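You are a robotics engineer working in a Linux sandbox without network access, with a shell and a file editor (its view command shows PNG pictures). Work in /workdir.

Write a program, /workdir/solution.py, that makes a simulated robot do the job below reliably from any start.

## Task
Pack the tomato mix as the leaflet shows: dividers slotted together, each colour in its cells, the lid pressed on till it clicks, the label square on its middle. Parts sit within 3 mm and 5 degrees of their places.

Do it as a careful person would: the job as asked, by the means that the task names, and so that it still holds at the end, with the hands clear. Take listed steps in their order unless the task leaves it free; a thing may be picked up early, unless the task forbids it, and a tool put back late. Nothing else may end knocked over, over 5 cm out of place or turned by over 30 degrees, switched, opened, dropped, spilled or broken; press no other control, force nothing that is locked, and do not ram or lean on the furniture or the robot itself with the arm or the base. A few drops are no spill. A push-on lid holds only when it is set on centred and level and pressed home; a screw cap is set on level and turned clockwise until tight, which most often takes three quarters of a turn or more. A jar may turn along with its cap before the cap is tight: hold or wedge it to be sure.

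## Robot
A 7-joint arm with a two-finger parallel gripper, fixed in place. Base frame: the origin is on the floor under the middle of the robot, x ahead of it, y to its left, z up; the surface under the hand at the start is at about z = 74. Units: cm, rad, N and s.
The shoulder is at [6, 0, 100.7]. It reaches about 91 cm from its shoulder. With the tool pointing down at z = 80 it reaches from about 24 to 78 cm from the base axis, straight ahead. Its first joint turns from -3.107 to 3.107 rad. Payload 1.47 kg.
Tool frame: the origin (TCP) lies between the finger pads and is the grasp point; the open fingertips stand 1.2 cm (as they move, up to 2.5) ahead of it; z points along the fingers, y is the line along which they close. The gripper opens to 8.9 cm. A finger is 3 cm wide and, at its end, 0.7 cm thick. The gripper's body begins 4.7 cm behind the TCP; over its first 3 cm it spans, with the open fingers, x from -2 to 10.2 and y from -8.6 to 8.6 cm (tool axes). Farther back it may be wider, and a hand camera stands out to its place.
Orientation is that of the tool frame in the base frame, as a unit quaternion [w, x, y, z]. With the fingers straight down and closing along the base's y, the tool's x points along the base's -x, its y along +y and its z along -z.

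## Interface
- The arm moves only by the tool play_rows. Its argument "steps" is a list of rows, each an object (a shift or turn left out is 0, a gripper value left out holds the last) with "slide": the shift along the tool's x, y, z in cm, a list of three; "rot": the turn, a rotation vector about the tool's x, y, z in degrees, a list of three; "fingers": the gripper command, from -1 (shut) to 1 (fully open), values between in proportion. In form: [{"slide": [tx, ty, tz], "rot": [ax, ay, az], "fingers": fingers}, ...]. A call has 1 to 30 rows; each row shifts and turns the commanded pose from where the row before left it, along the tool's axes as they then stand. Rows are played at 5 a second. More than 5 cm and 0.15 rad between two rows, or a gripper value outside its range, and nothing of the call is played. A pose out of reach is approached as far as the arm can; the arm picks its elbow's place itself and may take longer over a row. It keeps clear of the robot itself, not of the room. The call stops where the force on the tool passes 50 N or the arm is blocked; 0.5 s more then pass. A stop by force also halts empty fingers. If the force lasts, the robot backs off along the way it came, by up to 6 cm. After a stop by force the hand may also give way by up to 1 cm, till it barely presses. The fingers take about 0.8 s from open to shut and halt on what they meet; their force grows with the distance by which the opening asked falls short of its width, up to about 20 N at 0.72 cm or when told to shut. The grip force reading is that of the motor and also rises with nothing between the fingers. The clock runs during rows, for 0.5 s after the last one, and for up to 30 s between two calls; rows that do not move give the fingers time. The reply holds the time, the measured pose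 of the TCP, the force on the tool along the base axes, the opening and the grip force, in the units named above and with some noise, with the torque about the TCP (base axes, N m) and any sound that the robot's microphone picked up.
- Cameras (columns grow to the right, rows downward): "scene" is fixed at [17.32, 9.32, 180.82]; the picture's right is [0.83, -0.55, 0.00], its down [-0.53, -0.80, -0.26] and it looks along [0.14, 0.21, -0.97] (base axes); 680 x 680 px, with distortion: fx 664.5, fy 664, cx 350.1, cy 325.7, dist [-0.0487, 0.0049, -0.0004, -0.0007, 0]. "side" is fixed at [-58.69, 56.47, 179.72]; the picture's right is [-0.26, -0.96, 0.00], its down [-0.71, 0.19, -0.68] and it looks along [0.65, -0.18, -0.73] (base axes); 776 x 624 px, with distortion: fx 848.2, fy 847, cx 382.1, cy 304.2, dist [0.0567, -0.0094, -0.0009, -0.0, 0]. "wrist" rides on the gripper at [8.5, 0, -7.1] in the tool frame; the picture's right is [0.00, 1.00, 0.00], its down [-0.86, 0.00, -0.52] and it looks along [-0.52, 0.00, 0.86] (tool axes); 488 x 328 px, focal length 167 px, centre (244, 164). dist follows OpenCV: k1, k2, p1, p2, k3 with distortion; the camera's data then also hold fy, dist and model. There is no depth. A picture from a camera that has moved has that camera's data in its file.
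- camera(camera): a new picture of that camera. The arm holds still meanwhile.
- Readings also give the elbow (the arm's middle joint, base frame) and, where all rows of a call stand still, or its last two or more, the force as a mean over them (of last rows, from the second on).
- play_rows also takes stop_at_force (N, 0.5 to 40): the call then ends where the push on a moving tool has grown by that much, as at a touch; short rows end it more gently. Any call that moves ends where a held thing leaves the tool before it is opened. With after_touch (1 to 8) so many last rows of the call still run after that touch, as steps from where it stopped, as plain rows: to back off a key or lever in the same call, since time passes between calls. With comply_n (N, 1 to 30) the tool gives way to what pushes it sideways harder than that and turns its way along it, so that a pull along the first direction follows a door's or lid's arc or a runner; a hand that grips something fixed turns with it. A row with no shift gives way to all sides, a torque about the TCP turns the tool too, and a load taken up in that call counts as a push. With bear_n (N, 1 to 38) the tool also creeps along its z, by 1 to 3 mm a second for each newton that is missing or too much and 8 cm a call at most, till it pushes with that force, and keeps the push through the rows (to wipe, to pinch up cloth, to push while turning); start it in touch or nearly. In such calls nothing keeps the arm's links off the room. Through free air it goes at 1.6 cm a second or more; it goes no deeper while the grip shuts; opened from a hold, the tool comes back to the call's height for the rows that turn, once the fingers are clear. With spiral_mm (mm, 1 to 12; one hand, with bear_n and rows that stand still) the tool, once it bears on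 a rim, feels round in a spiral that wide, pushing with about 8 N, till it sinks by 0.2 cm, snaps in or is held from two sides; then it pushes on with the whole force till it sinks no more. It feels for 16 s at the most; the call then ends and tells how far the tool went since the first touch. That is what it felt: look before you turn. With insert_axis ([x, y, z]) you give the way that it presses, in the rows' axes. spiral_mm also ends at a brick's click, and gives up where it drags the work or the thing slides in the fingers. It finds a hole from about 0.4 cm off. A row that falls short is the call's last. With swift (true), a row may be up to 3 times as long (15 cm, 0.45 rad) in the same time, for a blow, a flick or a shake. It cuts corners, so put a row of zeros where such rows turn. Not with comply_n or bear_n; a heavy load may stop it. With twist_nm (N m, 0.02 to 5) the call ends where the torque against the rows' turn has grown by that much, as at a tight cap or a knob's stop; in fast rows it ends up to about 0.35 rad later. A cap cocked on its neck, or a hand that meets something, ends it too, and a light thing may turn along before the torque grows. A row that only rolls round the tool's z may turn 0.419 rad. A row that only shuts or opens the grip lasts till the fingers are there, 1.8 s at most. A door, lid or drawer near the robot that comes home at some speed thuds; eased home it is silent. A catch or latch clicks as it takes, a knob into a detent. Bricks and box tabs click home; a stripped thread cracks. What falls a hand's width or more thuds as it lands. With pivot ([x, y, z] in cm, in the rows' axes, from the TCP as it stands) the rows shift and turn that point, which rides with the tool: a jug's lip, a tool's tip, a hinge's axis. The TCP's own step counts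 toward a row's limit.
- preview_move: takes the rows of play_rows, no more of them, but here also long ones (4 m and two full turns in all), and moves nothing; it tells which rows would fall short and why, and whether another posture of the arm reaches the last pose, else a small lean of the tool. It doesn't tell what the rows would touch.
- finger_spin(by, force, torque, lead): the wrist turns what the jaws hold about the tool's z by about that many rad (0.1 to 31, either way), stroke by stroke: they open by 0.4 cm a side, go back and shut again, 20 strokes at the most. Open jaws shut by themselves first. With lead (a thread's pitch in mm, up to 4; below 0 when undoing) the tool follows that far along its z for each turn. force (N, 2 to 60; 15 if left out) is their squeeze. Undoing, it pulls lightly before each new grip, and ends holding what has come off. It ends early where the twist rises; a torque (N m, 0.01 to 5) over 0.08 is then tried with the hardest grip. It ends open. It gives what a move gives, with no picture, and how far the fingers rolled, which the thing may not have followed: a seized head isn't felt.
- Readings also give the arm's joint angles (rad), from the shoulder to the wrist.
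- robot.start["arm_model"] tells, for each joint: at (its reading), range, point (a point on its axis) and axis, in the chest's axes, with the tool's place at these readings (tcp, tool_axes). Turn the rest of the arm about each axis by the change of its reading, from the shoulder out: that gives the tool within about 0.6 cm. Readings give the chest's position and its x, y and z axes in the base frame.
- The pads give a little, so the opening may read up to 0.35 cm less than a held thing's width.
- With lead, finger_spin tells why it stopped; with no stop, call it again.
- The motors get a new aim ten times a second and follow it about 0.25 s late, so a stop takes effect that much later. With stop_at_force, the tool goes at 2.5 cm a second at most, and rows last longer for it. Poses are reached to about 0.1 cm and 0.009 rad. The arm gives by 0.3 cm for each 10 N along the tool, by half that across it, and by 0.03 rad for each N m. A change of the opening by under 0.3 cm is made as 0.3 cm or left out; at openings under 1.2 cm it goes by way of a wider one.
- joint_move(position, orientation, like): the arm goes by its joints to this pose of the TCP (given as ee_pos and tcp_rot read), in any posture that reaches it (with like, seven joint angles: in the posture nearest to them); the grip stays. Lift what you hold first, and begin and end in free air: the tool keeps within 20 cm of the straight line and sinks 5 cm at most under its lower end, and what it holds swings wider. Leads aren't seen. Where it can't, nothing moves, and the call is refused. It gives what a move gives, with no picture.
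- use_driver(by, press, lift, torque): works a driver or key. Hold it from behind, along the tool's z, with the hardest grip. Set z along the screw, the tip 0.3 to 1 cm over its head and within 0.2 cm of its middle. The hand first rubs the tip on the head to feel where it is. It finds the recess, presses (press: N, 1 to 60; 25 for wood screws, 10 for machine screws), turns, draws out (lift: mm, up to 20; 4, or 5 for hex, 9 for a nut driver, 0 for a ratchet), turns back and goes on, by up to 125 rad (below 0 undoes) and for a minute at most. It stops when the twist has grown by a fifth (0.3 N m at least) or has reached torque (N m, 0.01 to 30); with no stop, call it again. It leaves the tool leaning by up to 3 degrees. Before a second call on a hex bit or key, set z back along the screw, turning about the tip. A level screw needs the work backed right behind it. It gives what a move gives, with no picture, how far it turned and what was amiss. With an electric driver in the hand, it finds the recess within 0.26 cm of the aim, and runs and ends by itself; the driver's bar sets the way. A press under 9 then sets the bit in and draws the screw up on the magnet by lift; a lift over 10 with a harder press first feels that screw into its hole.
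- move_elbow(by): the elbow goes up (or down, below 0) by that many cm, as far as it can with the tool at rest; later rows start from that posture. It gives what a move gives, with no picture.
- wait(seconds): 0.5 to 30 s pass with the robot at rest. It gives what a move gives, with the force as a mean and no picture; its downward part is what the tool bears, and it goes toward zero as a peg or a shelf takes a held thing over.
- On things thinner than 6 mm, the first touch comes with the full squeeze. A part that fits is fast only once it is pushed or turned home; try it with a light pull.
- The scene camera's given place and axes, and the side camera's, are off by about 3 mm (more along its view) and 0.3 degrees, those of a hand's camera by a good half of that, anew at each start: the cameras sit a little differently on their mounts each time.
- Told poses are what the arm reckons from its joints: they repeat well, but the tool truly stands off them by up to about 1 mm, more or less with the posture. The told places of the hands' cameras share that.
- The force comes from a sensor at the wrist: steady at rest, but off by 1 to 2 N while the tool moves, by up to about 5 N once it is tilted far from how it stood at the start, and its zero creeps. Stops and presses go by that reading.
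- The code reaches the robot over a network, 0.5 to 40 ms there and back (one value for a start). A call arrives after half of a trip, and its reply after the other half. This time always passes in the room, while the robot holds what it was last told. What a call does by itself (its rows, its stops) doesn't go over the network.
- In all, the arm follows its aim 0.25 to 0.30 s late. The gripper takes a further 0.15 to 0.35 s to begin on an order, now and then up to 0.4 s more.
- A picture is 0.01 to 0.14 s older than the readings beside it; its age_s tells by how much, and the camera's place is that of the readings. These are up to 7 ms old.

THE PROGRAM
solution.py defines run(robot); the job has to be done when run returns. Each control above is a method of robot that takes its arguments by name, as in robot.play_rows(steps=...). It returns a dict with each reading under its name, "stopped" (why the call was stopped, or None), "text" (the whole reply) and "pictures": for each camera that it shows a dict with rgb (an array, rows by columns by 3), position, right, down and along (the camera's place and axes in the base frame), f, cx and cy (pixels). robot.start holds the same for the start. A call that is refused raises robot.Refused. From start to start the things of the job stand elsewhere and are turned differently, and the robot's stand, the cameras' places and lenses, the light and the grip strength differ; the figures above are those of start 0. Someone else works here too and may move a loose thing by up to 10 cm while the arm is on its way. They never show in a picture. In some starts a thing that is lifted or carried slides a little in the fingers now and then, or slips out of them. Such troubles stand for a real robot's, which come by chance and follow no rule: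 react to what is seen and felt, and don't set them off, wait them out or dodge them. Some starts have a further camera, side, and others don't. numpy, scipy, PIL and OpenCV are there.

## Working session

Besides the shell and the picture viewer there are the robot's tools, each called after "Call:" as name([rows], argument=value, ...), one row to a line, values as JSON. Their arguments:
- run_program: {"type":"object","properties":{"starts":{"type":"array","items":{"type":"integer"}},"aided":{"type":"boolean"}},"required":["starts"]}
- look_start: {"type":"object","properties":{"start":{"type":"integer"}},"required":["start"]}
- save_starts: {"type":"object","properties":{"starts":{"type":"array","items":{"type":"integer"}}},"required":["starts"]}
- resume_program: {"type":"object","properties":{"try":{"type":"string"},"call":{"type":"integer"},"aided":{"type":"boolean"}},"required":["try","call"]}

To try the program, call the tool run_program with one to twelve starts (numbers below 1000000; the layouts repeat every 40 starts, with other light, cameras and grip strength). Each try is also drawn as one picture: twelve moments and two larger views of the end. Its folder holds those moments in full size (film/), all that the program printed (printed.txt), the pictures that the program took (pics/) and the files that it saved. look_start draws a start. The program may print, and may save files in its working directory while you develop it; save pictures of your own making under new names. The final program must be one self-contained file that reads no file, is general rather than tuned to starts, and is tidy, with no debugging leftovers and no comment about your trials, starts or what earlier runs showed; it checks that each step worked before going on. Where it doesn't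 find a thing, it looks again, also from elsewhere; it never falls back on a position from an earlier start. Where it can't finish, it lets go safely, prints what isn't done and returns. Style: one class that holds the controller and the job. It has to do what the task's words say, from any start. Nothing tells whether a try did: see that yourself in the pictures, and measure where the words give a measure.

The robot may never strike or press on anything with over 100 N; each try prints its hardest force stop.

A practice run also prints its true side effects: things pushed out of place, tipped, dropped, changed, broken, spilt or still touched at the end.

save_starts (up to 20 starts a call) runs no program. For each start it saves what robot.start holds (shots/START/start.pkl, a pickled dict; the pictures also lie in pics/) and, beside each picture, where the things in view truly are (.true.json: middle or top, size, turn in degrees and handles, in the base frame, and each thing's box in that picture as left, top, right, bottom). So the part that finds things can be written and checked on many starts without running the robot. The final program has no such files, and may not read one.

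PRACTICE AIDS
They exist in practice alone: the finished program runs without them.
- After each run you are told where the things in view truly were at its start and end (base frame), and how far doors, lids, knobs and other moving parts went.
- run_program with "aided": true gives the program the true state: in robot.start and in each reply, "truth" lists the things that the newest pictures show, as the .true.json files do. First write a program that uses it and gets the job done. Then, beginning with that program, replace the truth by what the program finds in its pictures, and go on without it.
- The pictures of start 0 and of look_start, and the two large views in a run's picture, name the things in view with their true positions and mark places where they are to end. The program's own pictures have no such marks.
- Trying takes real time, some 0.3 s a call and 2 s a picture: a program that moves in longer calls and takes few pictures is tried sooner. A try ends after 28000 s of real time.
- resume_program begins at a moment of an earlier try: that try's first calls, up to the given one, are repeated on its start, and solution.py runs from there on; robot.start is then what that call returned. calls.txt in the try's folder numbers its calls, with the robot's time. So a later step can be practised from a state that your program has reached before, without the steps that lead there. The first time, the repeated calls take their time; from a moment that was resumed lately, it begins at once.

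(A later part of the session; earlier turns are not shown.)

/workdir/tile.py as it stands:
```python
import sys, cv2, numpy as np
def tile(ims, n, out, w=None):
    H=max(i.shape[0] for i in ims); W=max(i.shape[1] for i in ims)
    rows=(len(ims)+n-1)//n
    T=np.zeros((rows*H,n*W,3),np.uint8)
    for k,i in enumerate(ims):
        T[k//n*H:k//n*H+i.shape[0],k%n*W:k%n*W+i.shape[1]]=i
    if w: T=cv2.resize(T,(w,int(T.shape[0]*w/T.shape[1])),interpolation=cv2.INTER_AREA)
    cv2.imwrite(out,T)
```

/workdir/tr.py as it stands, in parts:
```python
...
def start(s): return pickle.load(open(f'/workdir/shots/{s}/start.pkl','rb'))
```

View /workdir/v/a.png

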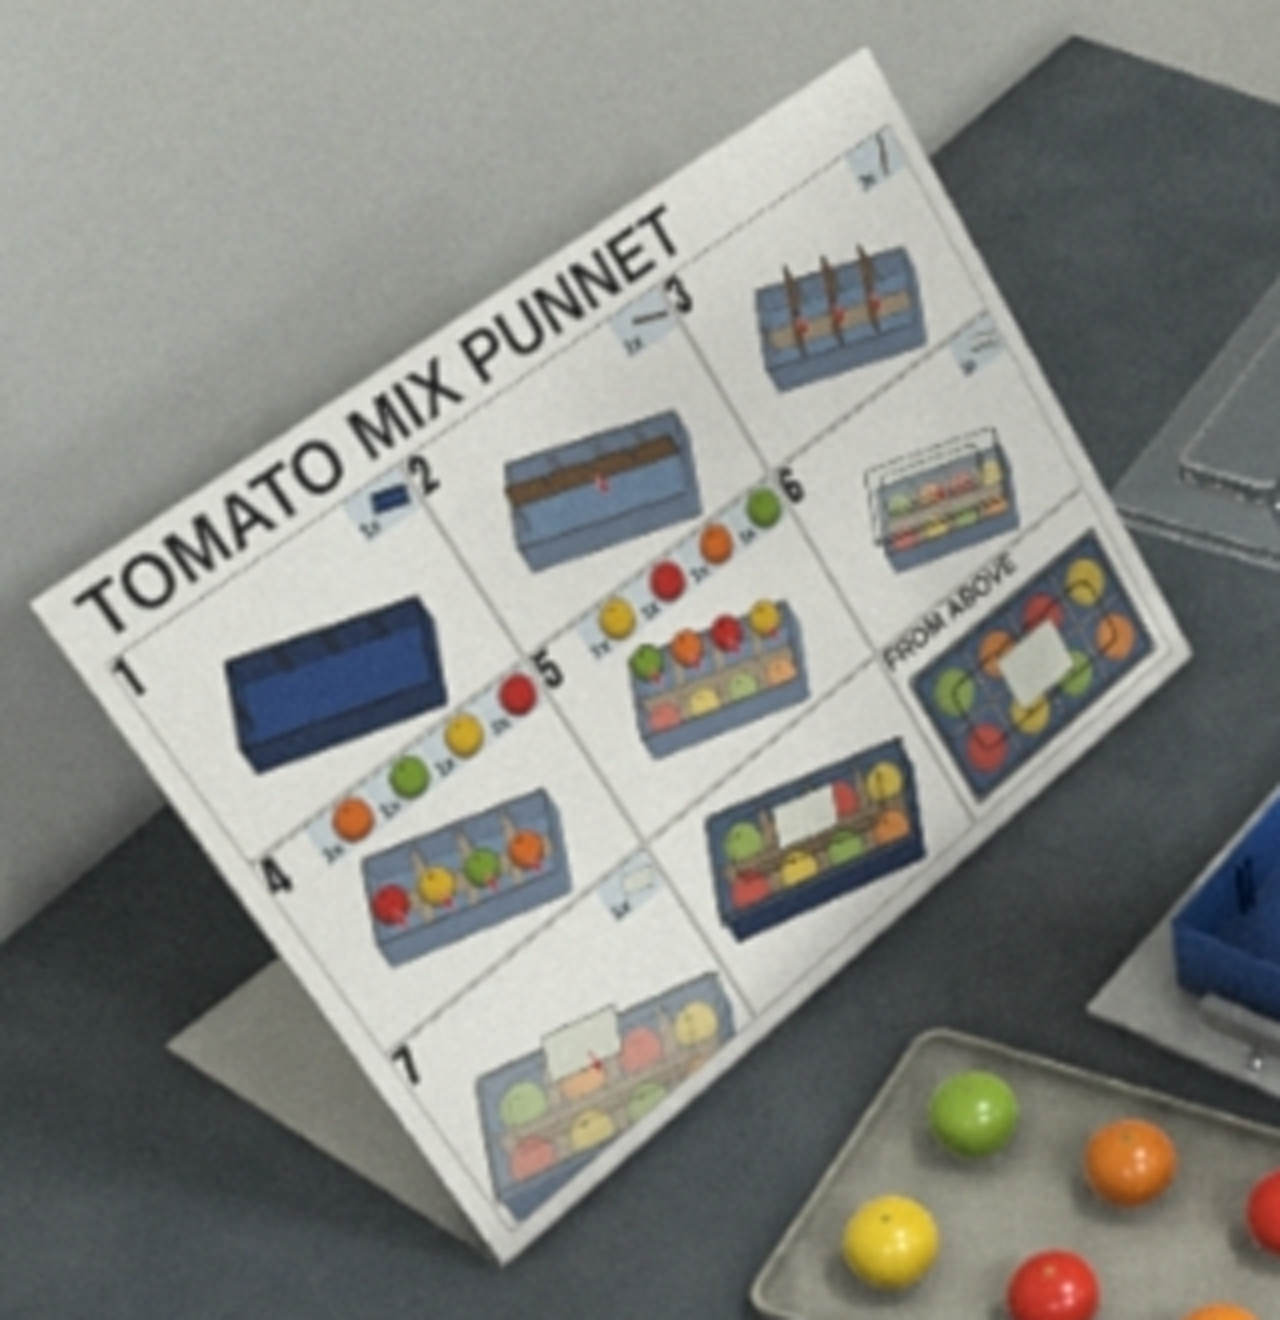

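```bash
cd /workdir; cat > base.py <<'E'
import numpy as np, cv2
from scipy.spatial.transform import Rotation as Rot

def down(yaw, lean=0.0):
    """Tool axes with the fingers down and the tool's x (the camera's side) at heading yaw."""
    c, s = np.cos(yaw), np.sin(yaw)
    R = np.array([[c, s, 0], [s, -c, 0], [0, 0, -1.0]])
    return R @ Rot.from_rotvec([0, lean, 0]).as_matrix()

class Base:
    def __init__(self, robot):
        self.robot = robot
        self.take(robot.start)
        self.grip = None
    def take(self, r):
        self.r = r
        self.p = np.array(r['ee_pos'], float)
        w, x, y, z = r['tcp_rot']
        self.R = Rot.from_quat([x, y, z, w]).as_matrix()
        return r
    def rows(self, p, R=None, step=4.5, turn=0.14, p0=None, R0=None):
        p0 = self.p if p0 is None else p0
        R0 = self.R if R0 is None else R0
        R = R0 if R is None else R
        rv = Rot.from_matrix(R0.T @ R).as_rotvec()
        d = np.asarray(p, float) - p0
        n = max(1, int(np.ceil(max(np.linalg.norm(d) / step, np.linalg.norm(rv) / turn))))
        out = []
        for k in range(n):
            Rk = R0 @ Rot.from_rotvec(rv * k / n).as_matrix()
            out.append({'slide': (Rk.T @ d / n).tolist(), 'rot': np.degrees(rv / n).tolist()})
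        return out
    def go(self, p, R=None, step=4.5, fingers=None, **kw):
        rows = self.rows(p, R, step)
        if fingers is not None: rows[0]['fingers'] = fingers
        for k in range(0, len(rows), 30):
            r = self.take(self.robot.play_rows(steps=rows[k:k + 30], **kw))
        return r
    def jm(self, p, R, like=None):
        x, y, z, w = Rot.from_matrix(R).as_quat()
        kw = {} if like is None else {'like': list(like)}
        return self.take(self.robot.joint_move(position=list(map(float, p)), orientation=[w, x, y, z], **kw))
    def fingers(self, f):
        return self.take(self.robot.play_rows(steps=[{'fingers': f}]))
    def pic(self, c='wrist'):
        return self.take(self.robot.camera(camera=c))['pictures'][c]
    def say(self, tag=''):
        r = self.r
        print(tag, 't', r['t'], 'p', r['ee_pos'], 'F', r['ft_force'], 'T', r['torque'], 'o', r['opening'], 'g', r['gripper_force'], 'stop', r['stopped'])
E
cat > explore.py <<'E'
def run(robot):
    import os
    print(os.getcwd(), os.listdir('.'))
    b = Base(robot)
    T = {t['name']: t for t in (robot.start['truth']['things'] if isinstance(robot.start['truth'], dict) else robot.start['truth'])}
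    print(robot.start['truth'])
    def view(c, yaw, back, h, lean=0):
        R = down(np.radians(yaw), lean)
        p = np.array([c[0], c[1], h]) + back * np.array([np.cos(np.radians(yaw)), np.sin(np.radians(yaw)), 0])
        r = b.go(p, R)
        print('want', p.round(3), 'got', b.p, 'ang', np.degrees(Rot.from_matrix(R.T @ b.R).as_rotvec()).round(2), r['joint angles'], list(r['pictures']))
        return b.pic()
    c = T['cell punnet']['centre']
    view(c, 225, 0, 90)
    print(b.r['text']); print(b.r.keys())
    view(c, 225, -2, 82)
    view(c, 225, -7, 82)
    view(c, 135, -3, 83)
    view(c, 135, -10, 82)
    view(c, 180, 0, 92)
    c = T['long divider']['centre']
    view(c, 214, 0, 92)
    view(c, 214, -4, 81)
    view(c, 214, 6, 81)
    view(c, 214, 0, 92)
    c = T['domed lid']['centre']
    view(c, 231, 0, 90)
    view(c, 231, 0, 80)
    view(c, 141, 0, 80)
    b.pic('scene'); b.pic('side')
    view(c, 180, 0, 95)
    view([40,25], 200, 0, 100)
    c = T['tomato label']['centre']
    view([15,45], 206, 0, 100)
    view(c, 206, 0, 92)
    view(c, 206, 2, 86)
    view(c, 250, 2, 86)
    view(c, 296, 2, 86)
    b.pic('scene'); b.pic('side')
E
cat base.py explore.py > solution.py
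```

```text
(no output)
```

Call:
run_program(starts=[0], aided=true)

```text
start 0: the program crashed; ended at 3 s after 2 calls; force stops 0; side effects: none; picture: runs/003_start0/film.png
truly, at the start (base frame, cm): long divider middle [56.3, 10.7, 76.1], turned -56.0 degrees; short divider middle [46.3, 4.0, 76.1], turned -56.0 degrees; short divider middle [49.7, 6.3, 76.1], turned -56.0 degrees; short divider middle [53.0, 8.5, 76.1], turned -56.0 degrees; cocktail tomato middle [20.3, 42.6, 76.0], turned -126.0 degrees; cocktail tomato middle [22.9, 57.6, 76.0], turned -79.0 degrees; cocktail tomato middle [10.8, 41.2, 76.0], turned -32.0 degrees; cocktail tomato middle [24.3, 48.1, 76.0], turned 15.0 degrees; cocktail tomato middle [28.4, 53.6, 76.0], turned 62.0 degrees; cocktail tomato middle [14.8, 46.6, 76.0], turned 109.0 degrees; cocktail tomato middle [18.9, 52.1, 76.0], turned 156.0 degrees; cocktail tomato middle [16.3, 37.1, 76.0], turned -157.0 degrees; tomato label middle [5.4, 62.8, 81.0], turned -64.0 degrees; domed lid middle [69.4, 31.2, 75.0], turned 141.0 degrees; cell punnet middle [37.5, 33.9, 76.6], turned -45.0 degrees; pulp tray middle [19.6, 47.4, 74.7], turned -36.0 degrees
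truly, at the end (base frame, cm): long divider middle [56.3, 10.7, 76.1], turned -56.0 degrees; short divider middle [46.3, 4.0, 76.1], turned -56.0 degrees; short divider middle [49.7, 6.3, 76.1], turned -56.0 degrees; short divider middle [53.0, 8.5, 76.1], turned -56.0 degrees; cocktail tomato middle [20.3, 42.6, 76.0], turned -126.0 degrees; cocktail tomato middle [22.9, 57.6, 76.0], turned -79.0 degrees; cocktail tomato middle [10.8, 41.2, 76.0], turned -32.0 degrees; cocktail tomato middle [24.3, 48.1, 76.0], turned 15.0 degrees; cocktail tomato middle [28.4, 53.6, 76.0], turned 62.0 degrees; cocktail tomato middle [14.8, 46.6, 76.0], turned 109.0 degrees; cocktail tomato middle [18.9, 52.1, 76.0], turned 156.0 degrees; cocktail tomato middle [16.3, 37.1, 76.0], turned -157.0 degrees; tomato label middle [5.4, 62.8, 81.0], turned -64.0 degrees; domed lid middle [69.4, 31.2, 75.0], turned 141.0 degrees; cell punnet middle [37.5, 33.9, 76.6], turned -45.0 degrees; pulp tray middle [19.6, 47.4, 74.7], turned -36.0 degrees
, 'tilt': 0, 'foot_top_z': [74.6, 77.6]}, {'name': 'cocktail tomato', 'centre': [20.3, 42.6, 76.0], 'size': [3.6, 3.4, 3.2], 'yaw': -126.0, 'tilt': 0, 'foot_top_z': [74.4, 77.6]}, {'name': 'cocktail tomato', 'centre': [22.9, 57.6, 76.0], 'size': [3.6, 3.4, 3.2], 'yaw': -79.0, 'tilt': 0, 'foot_top_z': [74.4, 77.6]}, {'name': 'cocktail tomato', 'centre': [10.8, 41.2, 76.0], 'size': [3.6, 3.4, 3.2], 'yaw': -32.0, 'tilt': 0, 'foot_top_z': [74.4, 77.6]}, {'name': 'cocktail tomato', 'centre': [24.3, 48.1, 76.0], 'size': [3.6, 3.4, 3.2], 'yaw': 15.0, 'tilt': 0, 'foot_top_z': [74.4, 77.6]}, {'name': 'cocktail tomato', 'centre': [28.4, 53.6, 76.0], 'size': [3.6, 3.4, 3.2], 'yaw': 62.0, 'tilt': 0, 'foot_top_z': [74.4, 77.6]}, {'name': 'cocktail tomato', 'centre':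 [14.8, 46.6, 76.0], 'size': [3.6, 3.4, 3.2], 'yaw': 109.0, 'tilt': 0, 'foot_top_z': [74.4, 77.6]}, {'name': 'cocktail tomato', 'centre': [18.9, 52.1, 76.0], 'size': [3.6, 3.4, 3.2], 'yaw': 156.0, 'tilt': 0, 'foot_top_z': [74.4, 77.6]}, {'name': 'cocktail tomato', 'centre': [16.3, 37.1, 76.0], 'size': [3.6, 3.4, 3.2], 'yaw': -157.0, 'tilt': 0, 'foot_top_z': [74.4, 77.6]}, {'name': 'tomato label', 'centre': [5.4, 62.8, 81.0], 'size': [6.0, 4.2, 0.0], 'yaw': -64.0, 'tilt': 0, 'foot_top_z': [81.0, 81.1]}, {'name': 'domed lid', 'centre': [69.4, 31.2, 75.0], 'size': [20.5, 10.8, 2.1], 'yaw': 141.0, 'tilt': 0, 'foot_top_z': [74.0, 76.1]}, {'name': 'cell punnet', 'centre': [37.5, 33.9, 76.6], 'size': [19.8, 10.0, 4.0], 'yaw': -45.0, 'tilt': 0, 'foot_top_z': [74.6, 78.6]}, {'name': 'pulp tray', 'centre': [19.6, 47.4, 74.7], 'size': [15.0, 29.0, 1.4], 'yaw': -36.0, 'tilt': 0, 'foot_top_z': [74.0, 75.4]}]
want [37.5 33.9 90. ] got [37.55 33.9  89.97] ang [-0.11 -0.04 -0.03] [2.58, -0.757, -1.543, 2.115, -0.827, 1.203, -2.506] []
Traceback (most recent call last):
  File "solution.py", line 63, in run
    view(c, 225, 0, 90)
    ~~~~^^^^^^^^^^^^^^^
  File "solution.py", line 61, in view
    return b.pic()
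           ~~~~~^^
  File "solution.py", line 46, in pic
    return self.take(self.robot.camera(camera=c))['pictures'][c]
           ~~~~~~~~~^^^^^^^^^^^^^^^^^^^^^^^^^^^^^
  File "solution.py", line 17, in take
    self.p = np.array(r['ee_pos'], float)
                      ~^^^^^^^^^^
KeyError: 'ee_pos'
```

```bash
cd /workdir; sed -i "s/return self.take(self.robot.camera(camera=c))\['pictures'\]\[c\]/r = self.robot.camera(camera=c); self.lastcam = r; return r['pictures'][c]/" base.py; sed -i "s/print(robot.start\['truth'\])//; s/print(b.r.keys())/print(b.r.keys()); print(b.lastcam.keys(), b.lastcam['text'], {k:v for k,v in b.lastcam['pictures']['wrist'].items() if k!='rgb'})/" explore.py; cat base.py explore.py > solution.py; head -c 300 runs/003_start0/printed.txt; ls runs/003_start0
```

```text
/workdir/runs/003_start0 ['.link', 'solution.py', 'printed.txt', 'pics']
[{'name': 'long divider', 'centre': [56.3, 10.7, 76.1], 'size': [19.0, 0.2, 3.0], 'yaw': -56.0, 'tilt': 0, 'foot_top_z': [74.6, 77.6]}, {'name': 'short divider', 'centre': [46.3, 4.0, 76.1], 'size': [9.3, 0.2, 3.0], 'yaw': -56.calls.txt
film
film.png
pics
printed.txt
solution.py
```

Call:
run_program(starts=[0], aided=true)

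```text
start 0: the program ran to its end; ended at 37 s after 44 calls; force stops 0; side effects: none; picture: runs/004_start0/film.png
truly, at the start (base frame, cm): long divider middle [56.3, 10.7, 76.1], turned -56.0 degrees; short divider middle [46.3, 4.0, 76.1], turned -56.0 degrees; short divider middle [49.7, 6.3, 76.1], turned -56.0 degrees; short divider middle [53.0, 8.5, 76.1], turned -56.0 degrees; cocktail tomato middle [20.3, 42.6, 76.0], turned -126.0 degrees; cocktail tomato middle [22.9, 57.6, 76.0], turned -79.0 degrees; cocktail tomato middle [10.8, 41.2, 76.0], turned -32.0 degrees; cocktail tomato middle [24.3, 48.1, 76.0], turned 15.0 degrees; cocktail tomato middle [28.4, 53.6, 76.0], turned 62.0 degrees; cocktail tomato middle [14.8, 46.6, 76.0], turned 109.0 degrees; cocktail tomato middle [18.9, 52.1, 76.0], turned 156.0 degrees; cocktail tomato middle [16.3, 37.1, 76.0], turned -157.0 degrees; tomato label middle [5.4, 62.8, 81.0], turned -64.0 degrees; domed lid middle [69.4, 31.2, 75.0], turned 141.0 degrees; cell punnet middle [37.5, 33.9, 76.6], turned -45.0 degrees; pulp tray middle [19.6, 47.4, 74.7], turned -36.0 degrees
truly, at the end (base frame, cm): long divider middle [56.3, 10.7, 76.1], turned -56.0 degrees; short divider middle [46.3, 4.0, 76.1], turned -56.0 degrees; short divider middle [49.7, 6.3, 76.1], turned -56.0 degrees; short divider middle [53.0, 8.5, 76.1], turned -56.0 degrees; cocktail tomato middle [20.3, 42.6, 76.0], turned -126.0 degrees; cocktail tomato middle [22.9, 57.6, 76.0], turned -79.0 degrees; cocktail tomato middle [10.8, 41.2, 76.0], turned -32.0 degrees; cocktail tomato middle [24.3, 48.1, 76.0], turned 15.0 degrees; cocktail tomato middle [28.4, 53.6, 76.0], turned 62.0 degrees; cocktail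 tomato middle [14.8, 46.6, 76.0], turned 109.0 degrees; cocktail tomato middle [18.9, 52.1, 76.0], turned 156.0 degrees; cocktail tomato middle [16.3, 37.1, 76.0], turned -157.0 degrees; tomato label middle [5.4, 62.8, 81.0], turned -64.0 degrees; domed lid middle [69.4, 31.2, 75.0], turned 141.0 degrees; narrow label dispenser middle [10.5, 65.4, 77.6], turned -64.0 degrees; pulp tray middle [19.6, 47.4, 74.7], turned -36.0 degrees
8558]), 'f': 167.3, 'cx': 244.0, 'cy': 164.0, 'age_s': 0.108}
want [38.914 35.314 82.   ] got [38.87 35.28 81.98] ang [-0.04  0.11 -0.03] [2.761, -0.836, -1.798, 2.105, -0.972, 1.063, -2.45] []
want [42.45 38.85 82.  ] got [42.51 38.84 81.99] ang [-0.04  0.11 -0.03] [2.925, -0.909, -1.887, 1.895, -0.976, 1.129, -2.496] []
want [39.621 31.779 83.   ] got [39.59 31.8  83.03] ang [ 0.04 -0.51  0.03] [2.716, -0.517, -1.902, 2.213, -0.672, 0.867, -1.114] []
want [44.571 26.829 82.   ] got [44.51 26.85 81.92] ang [-0.38  0.28 -0.23] [2.601, -0.571, -1.941, 2.192, -0.719, 0.857, -1.244] []
want [37.5 33.9 92. ] got [37.61 33.96 92.02] ang [-0.   -0.11  0.23] [2.541, -0.588, -1.543, 2.105, -0.654, 1.147, -1.829] []
want [56.3 10.7 92. ] got [56.31 10.6  91.95] ang [-0.21  0.3  -0.08] [2.168, -0.885, -1.599, 1.871, -0.908, 1.367, -2.922] []
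want [59.616 12.937 81.   ] got [59.61 12.95 80.97] ang [0.11 0.03 0.03] [2.384, -1.035, -1.854, 1.808, -1.082, 1.213, -2.854] []
want [51.326  7.345 81.   ] got [51.26  7.43 81.08] ang [ 0.14 -0.08  0.03] [2.007, -0.942, -1.709, 2.19, -1.1, 1.124, -2.833] []
want [56.3 10.7 92. ] got [56.37 10.65 91.97] ang [0.08 0.14 0.03] [2.169, -0.878, -1.602, 1.873, -0.908, 1.358, -2.918] []
want [69.4 31.2 90. ] got [66.52 26.54 90.43] ang [-0.21 -0.1   4.08] [2.948, -1.44, -1.328, 1.079, -1.564, 1.843, -3.058] []
want [69.4 31.2 80. ] got [66.67 26.66 90.05] ang [-0.21 -0.1   4.08] [2.948, -1.426, -1.363, 1.075, -1.538, 1.819, -3.06] []
want [69.4 31.2 80. ] got [68.45 29.59 83.39] ang [ -0.3   -0.14 -29.36] [3.06, -1.445, -1.557, 0.941, -1.478, 1.649, -2.11] []
want [69.4 31.2 95. ] got [68.44 29.59 83.87] ang [-0.23 -0.23  9.64] [3.063, -1.438, -1.555, 0.935, -1.475, 1.656, -2.112] []
want [ 40.  25. 100.] got [39.98 24.76 99.92] ang [ 0.    0.   -0.15] [2.47, -1.318, -1.059, 2.033, -1.094, 1.89, -1.988] []
want [ 15.  45. 100.] got [15.15 44.97 99.97] ang [ 0.14 -0.09 -0.24] [3.058, -0.733, -1.325, 1.958, -0.717, 1.442, -1.674] []
want [ 5.4 62.8 92. ] got [ 5.27 62.89 92.29] ang [-0.09 -0.14 -0.13] [1.99, 0.658, -0.588, 1.351, 0.365, 1.239, -2.217] []
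want [ 3.602 61.923 86.   ] got [ 3.62 61.92 85.89] ang [0.03 0.36 0.35] [1.969, 0.665, -0.478, 1.496, 0.335, 1.063, -2.176] []
want [ 4.716 60.921 86.   ] got [ 4.71 60.94 86.06] ang [ 0.07 -0.09 -0.05] [1.859, 0.597, -0.339, 1.56, 0.222, 1.021, -2.906] []
want [ 6.277 61.002 86.   ] got [ 6.04 60.89 85.86] ang [-0.06 -0.1   0.11] [0.742, 1.063, 1.292, 1.501, -1.031, 1.361, -3.051] []
```

```bash
cd /workdir; ls runs/004_start0/pics | grep png | tr '\n' ' '; head -30 runs/004_start0/printed.txt | cut -c1-600; cat > show.py <<'E'
import sys,glob
from tile import *
# show.py run scale ncol names...
run,sc,n=sys.argv[1],float(sys.argv[2]),int(sys.argv[3])
d=glob.glob(f'runs/{run}*')[0]
ims=[]
for a in sys.argv[4:]:
    crop=None
    if ':' in a: a,c=a.split(':'); crop=list(map(int,c.split(',')))
    f=sorted(glob.glob(f'{d}/pics/{a}*.png')+glob.glob(f'{d}/{a}*.png')+glob.glob(f'{d}/{a}*.jpg'))[0]
    i=cv2.imread(f)
    if crop: i=i[crop[1]:crop[3],crop[0]:crop[2]]
    i=cv2.resize(i,None,fx=sc,fy=sc,interpolation=cv2.INTER_CUBIC)
    cv2.putText(i,a,(4,14),0,0.5,(255,0,255),1)
    ims.append(i)
tile(ims,n,'v/a.png')
E
```

```text
000_scene.png 000_side.png 000_wrist.png 002_wrist.png 004_wrist.png 007_wrist.png 009_wrist.png 011_wrist.png 014_wrist.png 016_wrist.png 018_wrist.png 020_wrist.png 023_wrist.png 025_wrist.png 027_wrist.png 029_wrist.png 030_scene.png 031_side.png 033_wrist.png 035_wrist.png 038_wrist.png 040_wrist.png 043_wrist.png 045_wrist.png 047_wrist.png 048_scene.png 049_side.png /workdir/runs/004_start0 ['.link', 'solution.py', 'printed.txt', 'pics']
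want [37.5 33.9 90. ] got [37.55 33.9  89.97] ang [-0.11 -0.04 -0.03] [2.58, -0.757, -1.543, 2.115, -0.827, 1.203, -2.506] []
t: 3.2
ee_pos: [37.55, 33.9, 89.97]
tcp_rot: [0.0, -0.383, 0.924, 0.001]
ft_force: [-0.4, -0.2, -0.1]
torque: [0.02, -0.04, 0.0]
opening: 8.89
gripper_force: 0.1
joint angles: [2.58, -0.757, -1.543, 2.115, -0.827, 1.203, -2.506]
elbow: [25.71, -6.19, 122.1]
joints allow a turn about the tool's z of: [6.109, -0.698]
chest position: [0.02, -0.0, 100.72]
chest axes: [[1.0, 0.0, 0.0], [0.0, 1.0, 0.0], [0.0, 0.0, 1.0]]
dict_keys(['stopped', 'text', 't', 'ee_pos', 'tcp_rot', 'ft_force', 'torque', 'opening', 'gripper_force', 'joint angles', 'elbow', "joints allow a turn about the tool's z of", 'chest position', 'chest axes', 'truth', 'pictures'])
dict_keys(['stopped', 'text', 'taken', 'truth', 'pictures']) taken {'position': array([31.51, 27.94, 97.11]), 'right': array([-0.7091,  0.7051,  0.0011]), 'down': array([0.6038, 0.6064, 0.5173]), 'along': array([ 0.3641,  0.3675, -0.8558]), 'f': 167.3, 'cx': 244.0, 'cy': 164.0, 'age_s': 0.108}
want [38.914 35.314 82.   ] got [38.87 35.28 81.98] ang [-0.04  0.11 -0.03] [2.761, -0.836, -1.798, 2.105, -0.972, 1.063, -2.45] []
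want [42.45 38.85 82.  ] got [42.51 38.84 81.99] ang [-0.04  0.11 -0.03] [2.925, -0.909, -1.887, 1.895, -0.976, 1.129, -2.496] []
want [39.621 31.779 83.   ] got [39.59 31.8  83.03] ang [ 0.04 -0.51  0.03] [2.716, -0.517, -1.902, 2.213, -0.672, 0.867, -1.114] []
want [44.571 26.829 82.   ] got [44.51 26.85 81.92] ang [-0.38  0.28 -0.23] [2.601, -0.571, -1.941, 2.192, -0.719, 0.857, -1.244] []
want [37.5 33.9 92. ] got [37.61 33.96 92.02] ang [-0.   -0.11  0.23] [2.541, -0.588, -1.543, 2.105, -0.654, 1.147, -1.829] []
want [56.3 10.7 92. ] got [56.31 10.6  91.95] ang [-0.21  0.3  -0.08] [2.168, -0.885, -1.599, 1.871, -0.908, 1.367, -2.922] []
want [59.616 12.937 81.   ] got [59.61 12.95 80.97] ang [0.11 0.03 0.03] [2.384, -1.035, -1.854, 1.808, -1.082, 1.213, -2.854] []
want [51.326  7.345 81.   ] got [51.26  7.43 81.08] ang [ 0.14 -0.08  0.03] [2.007, -0.942, -1.709, 2.19, -1.1, 1.124, -2.833] []
want [56.3 10.7 92. ] got [56.37 10.65 91.97] ang [0.08 0.14 0.03] [2.169, -0.878, -1.602, 1.873, -0.908, 1.358, -2.918] []
want [69.4 31.2 90. ] got [66.52 26.54 90.43] ang [-0.21 -0.1   4.08] [2.948, -1.44, -1.328, 1.079, -1.564, 1.843, -3.058] []
want [69.4 31.2 80. ] got [66.67 26.66 90.05] ang [-0.21 -0.1   4.08] [2.948, -1.426, -1.363, 1.075, -1.538, 1.819, -3.06] []
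want [69.4 31.2 80. ] got [68.45 29.59 83.39] ang [ -0.3   -0.14 -29.36] [3.06, -1.445, -1.557, 0.941, -1.478, 1.649, -2.11] []
want [69.4 31.2 95. ] got [68.44 29.59 83.87] ang [-0.23 -0.23  9.64] [3.063, -1.438, -1.555, 0.935, -1.475, 1.656, -2.112] []
want [ 40.  25. 100.] got [39.98 24.76 99.92] ang [ 0.    0.   -0.15] [2.47, -1.318, -1.059, 2.033, -1.094, 1.89, -1.988] []
```

```bash
cd /workdir; python3 show.py 004 2 2 002 004 007 009 011 018
```

```text
(no output)
```

View /workdir/v/a.png

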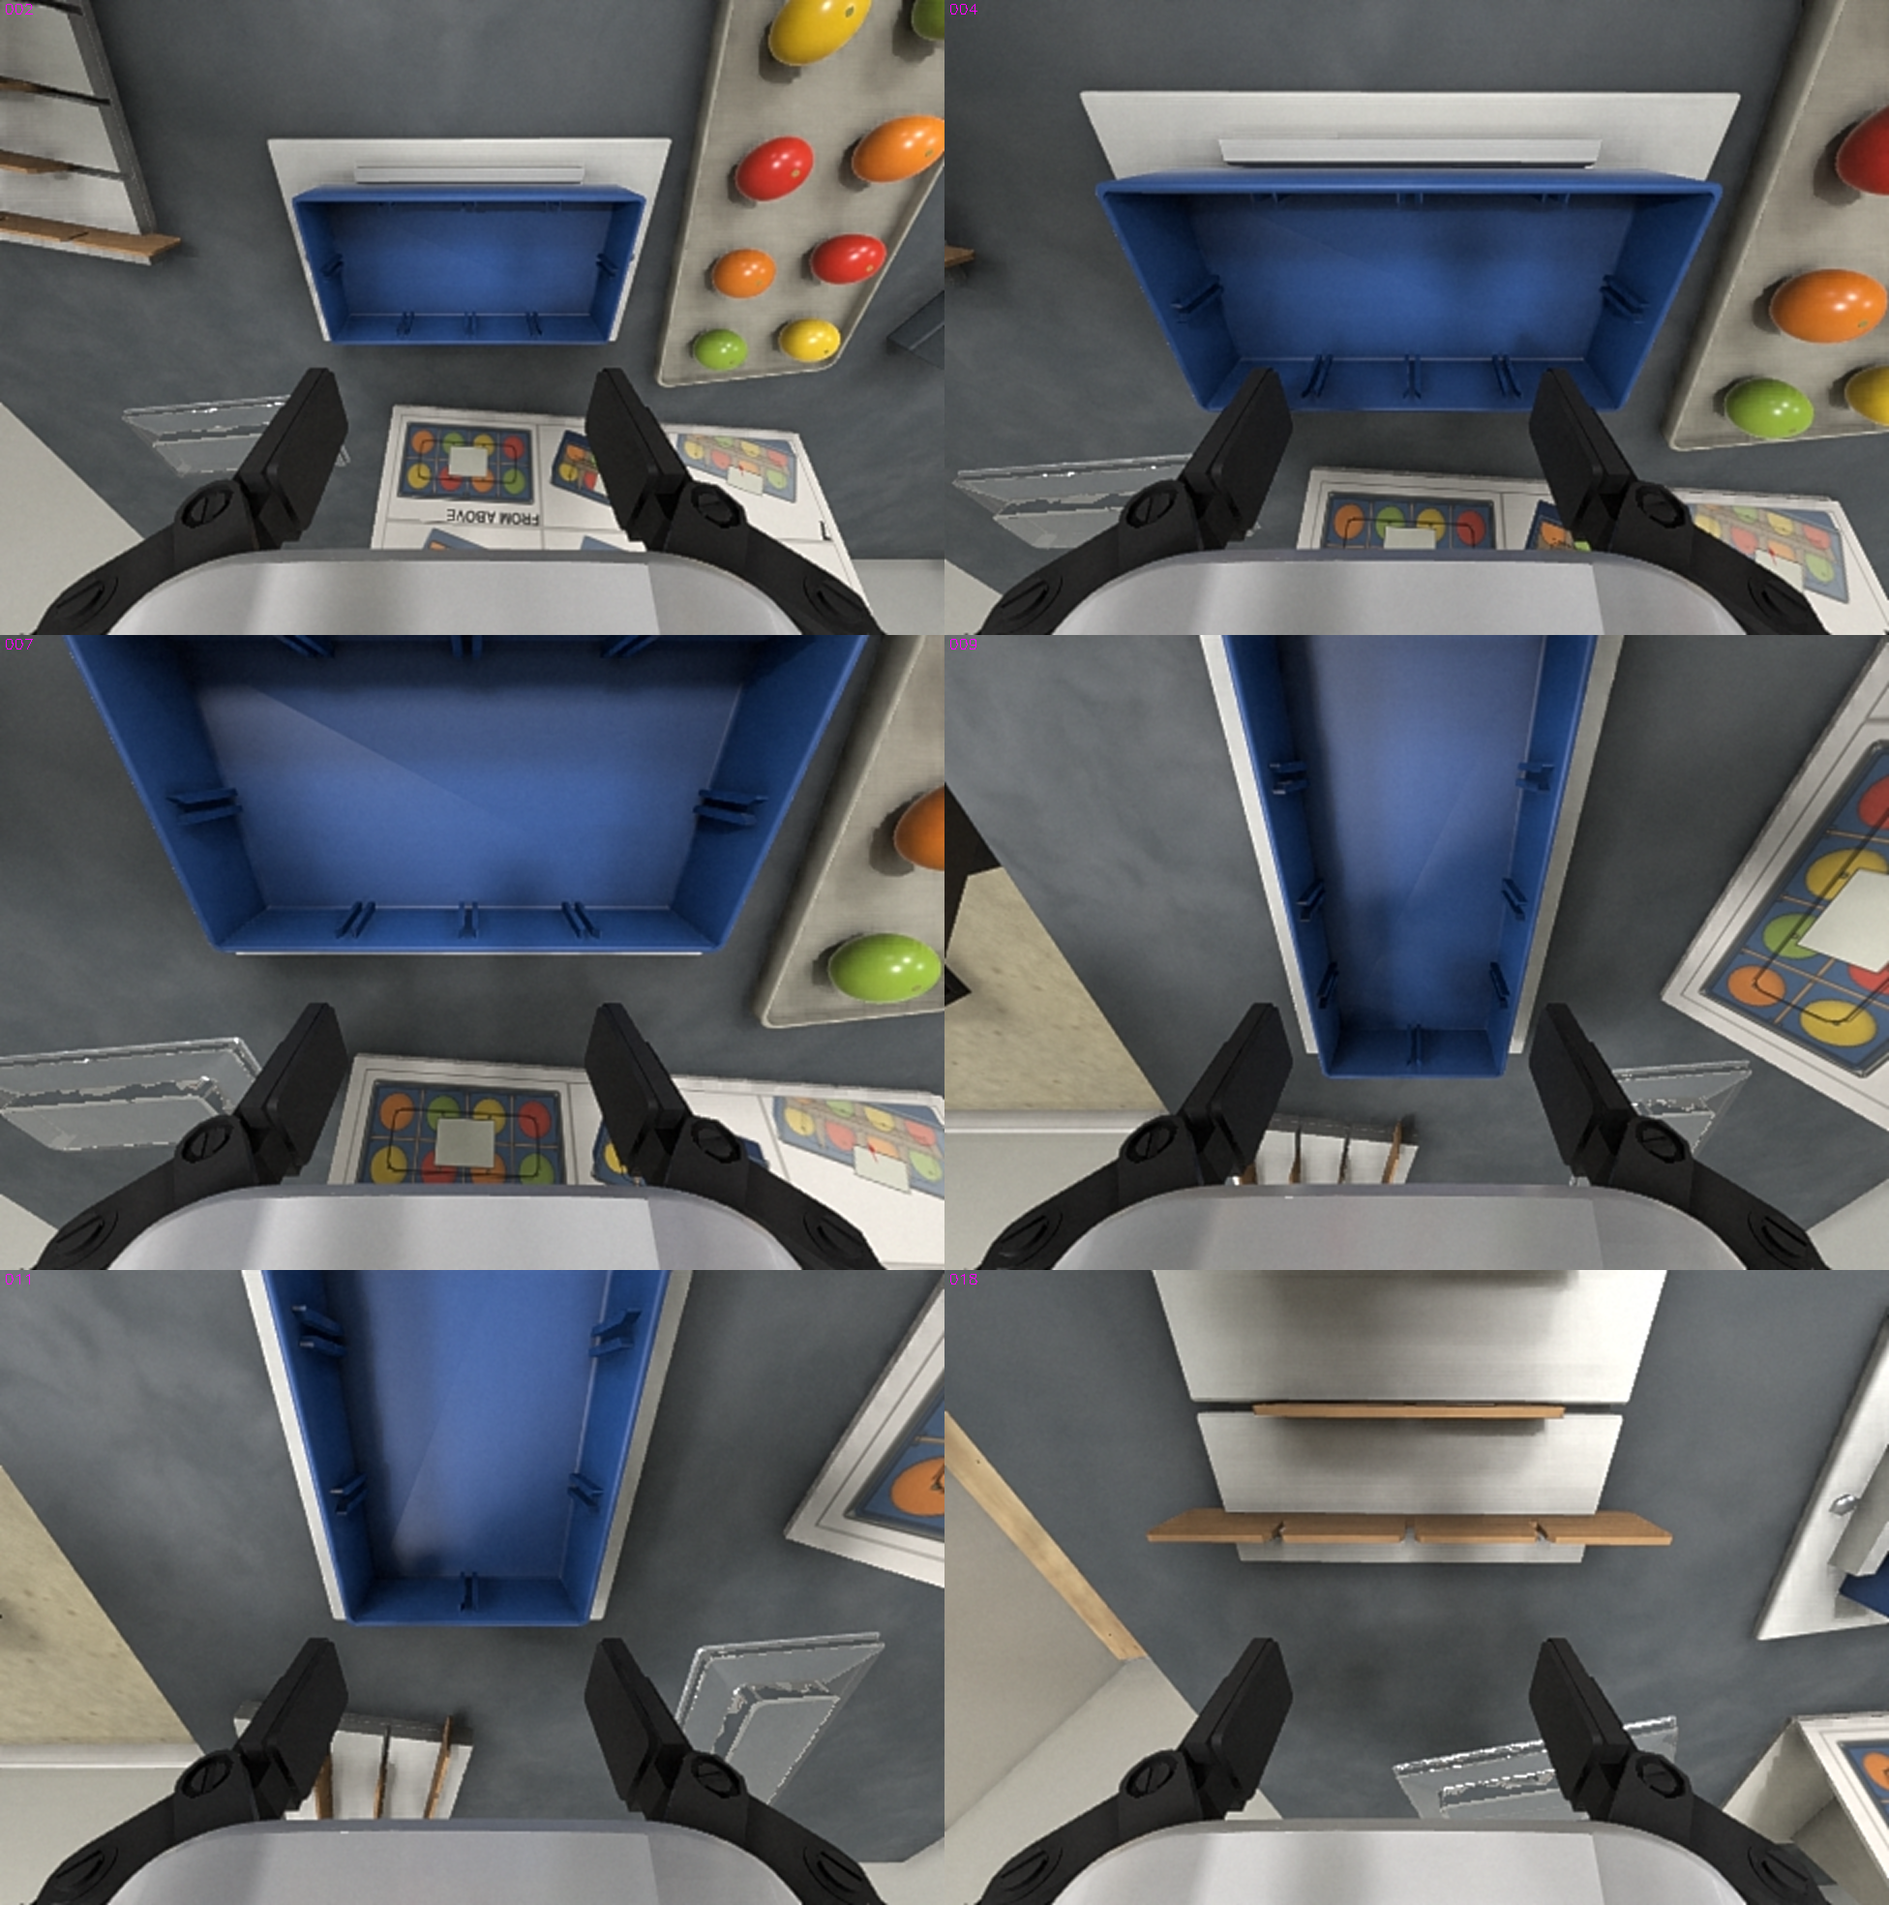

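```bash
cd /workdir; python3 show.py 004 1.6 2 020 025 029 043 045 047
```

```text
(no output)
```

View /workdir/v/a.png

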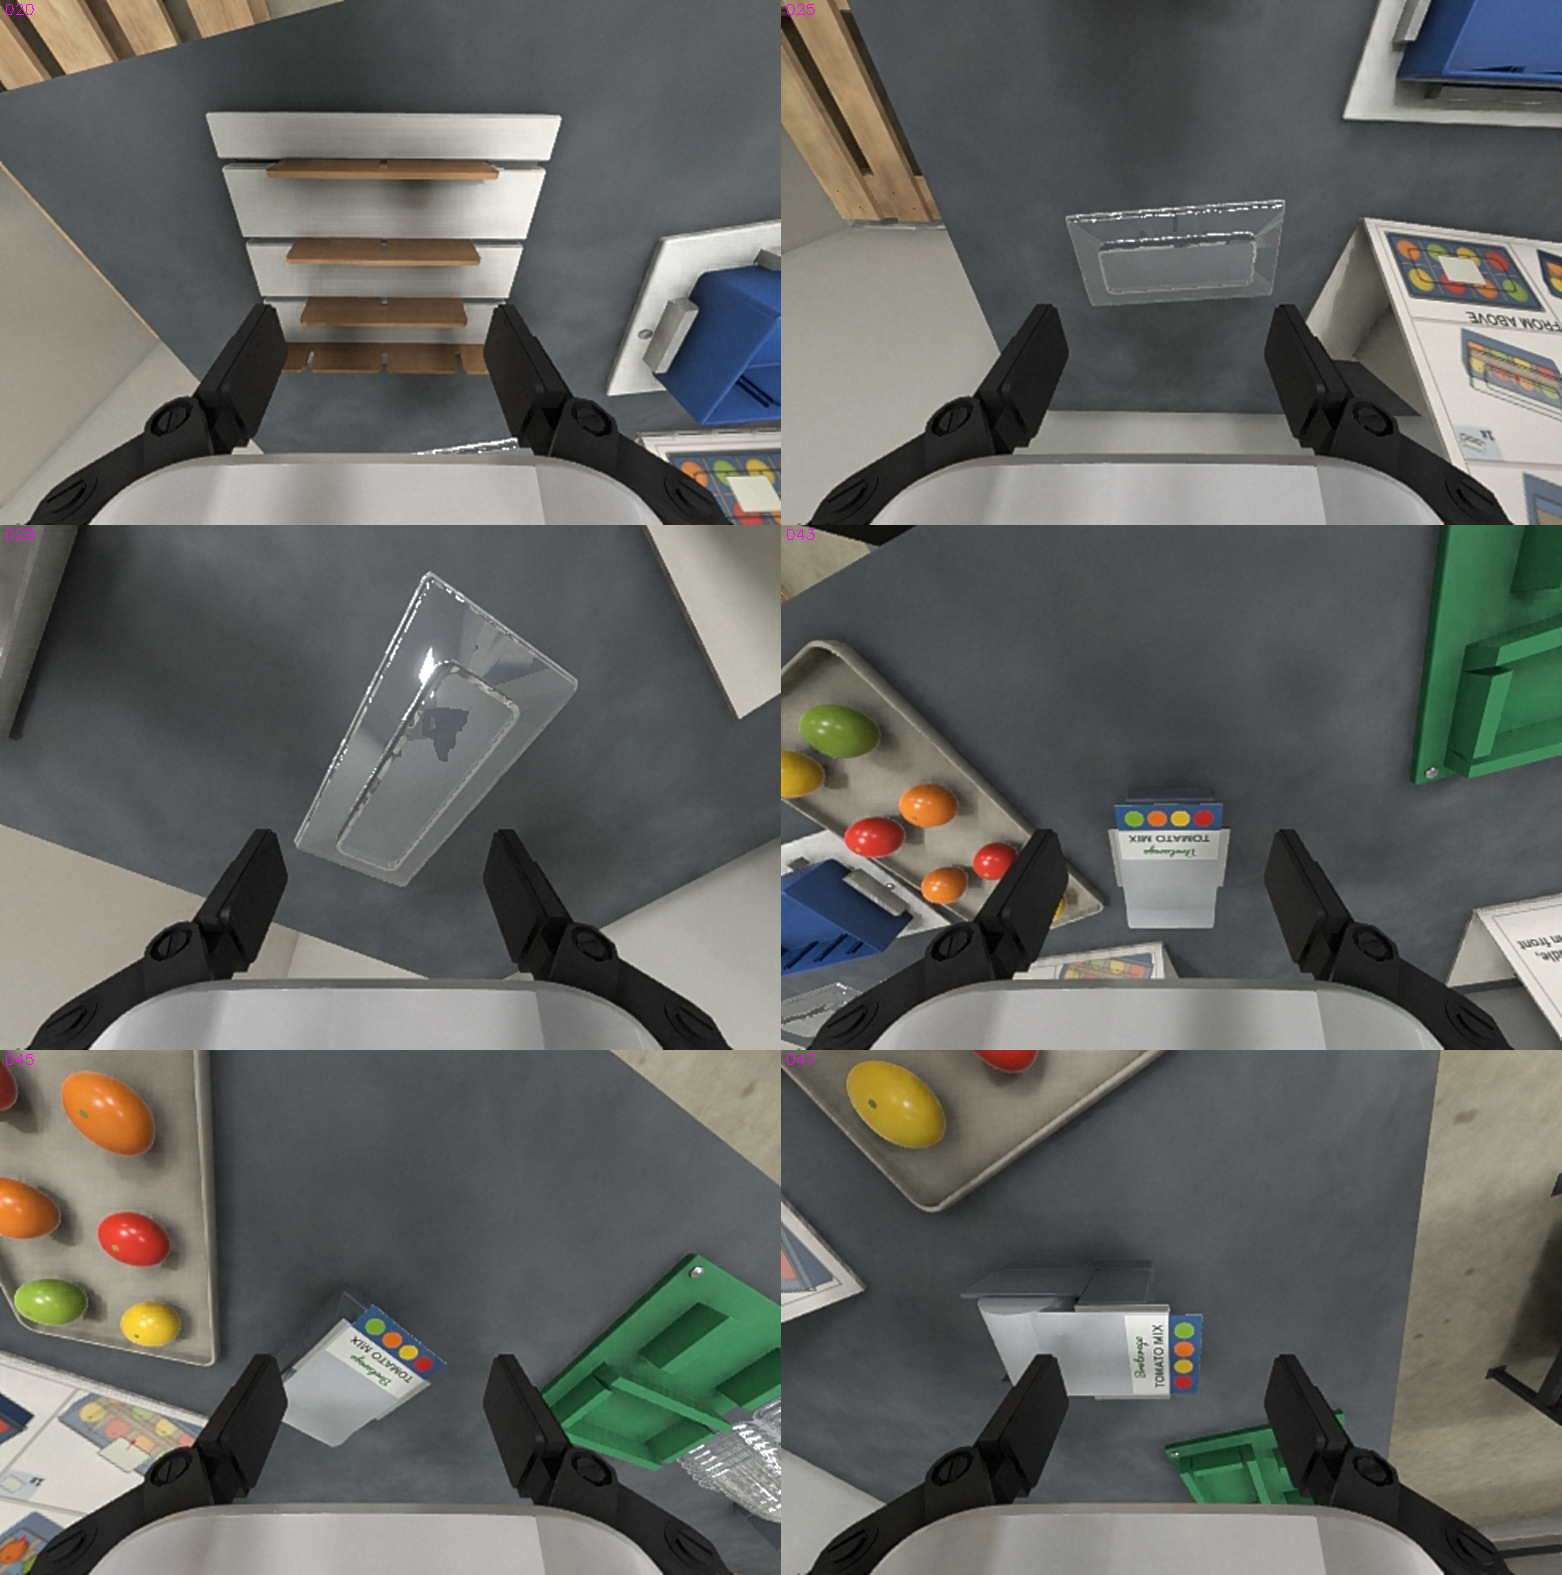

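View /workdir/runs/004_start0/film.png

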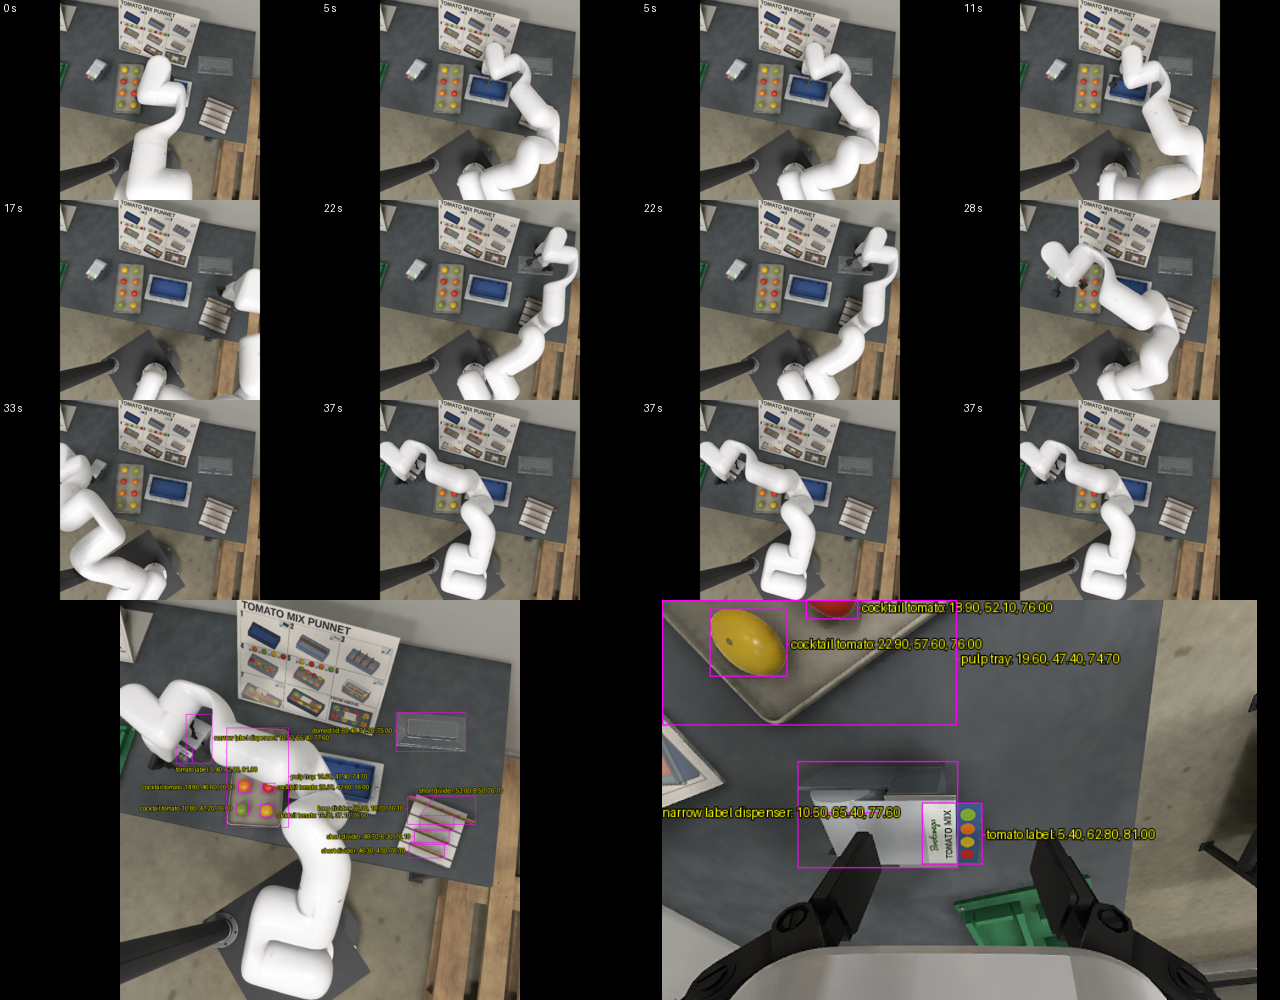

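```bash
cd /workdir; ls runs/004_start0/film; head -5 runs/004_start0/calls.txt | cut -c1-300; python3 -c "
from tile import *
tile([cv2.imread(f'shots/{s}/pics/000_side.png') for s in [3,6,12,18,21,24]],3,'v/a.png',2000)
"
```

```text
00_0s.png
01_5s.png
02_5s.png
03_11s.png
04_17s.png
05_22s.png
06_22s.png
07_28s.png
08_33s.png
09_37s.png
10_37s.png
11_37s.png
1 3.2 s play_rows
2 3.2 s camera
3 4.4 s play_rows
4 4.4 s camera
5 5.5 s play_rows
```

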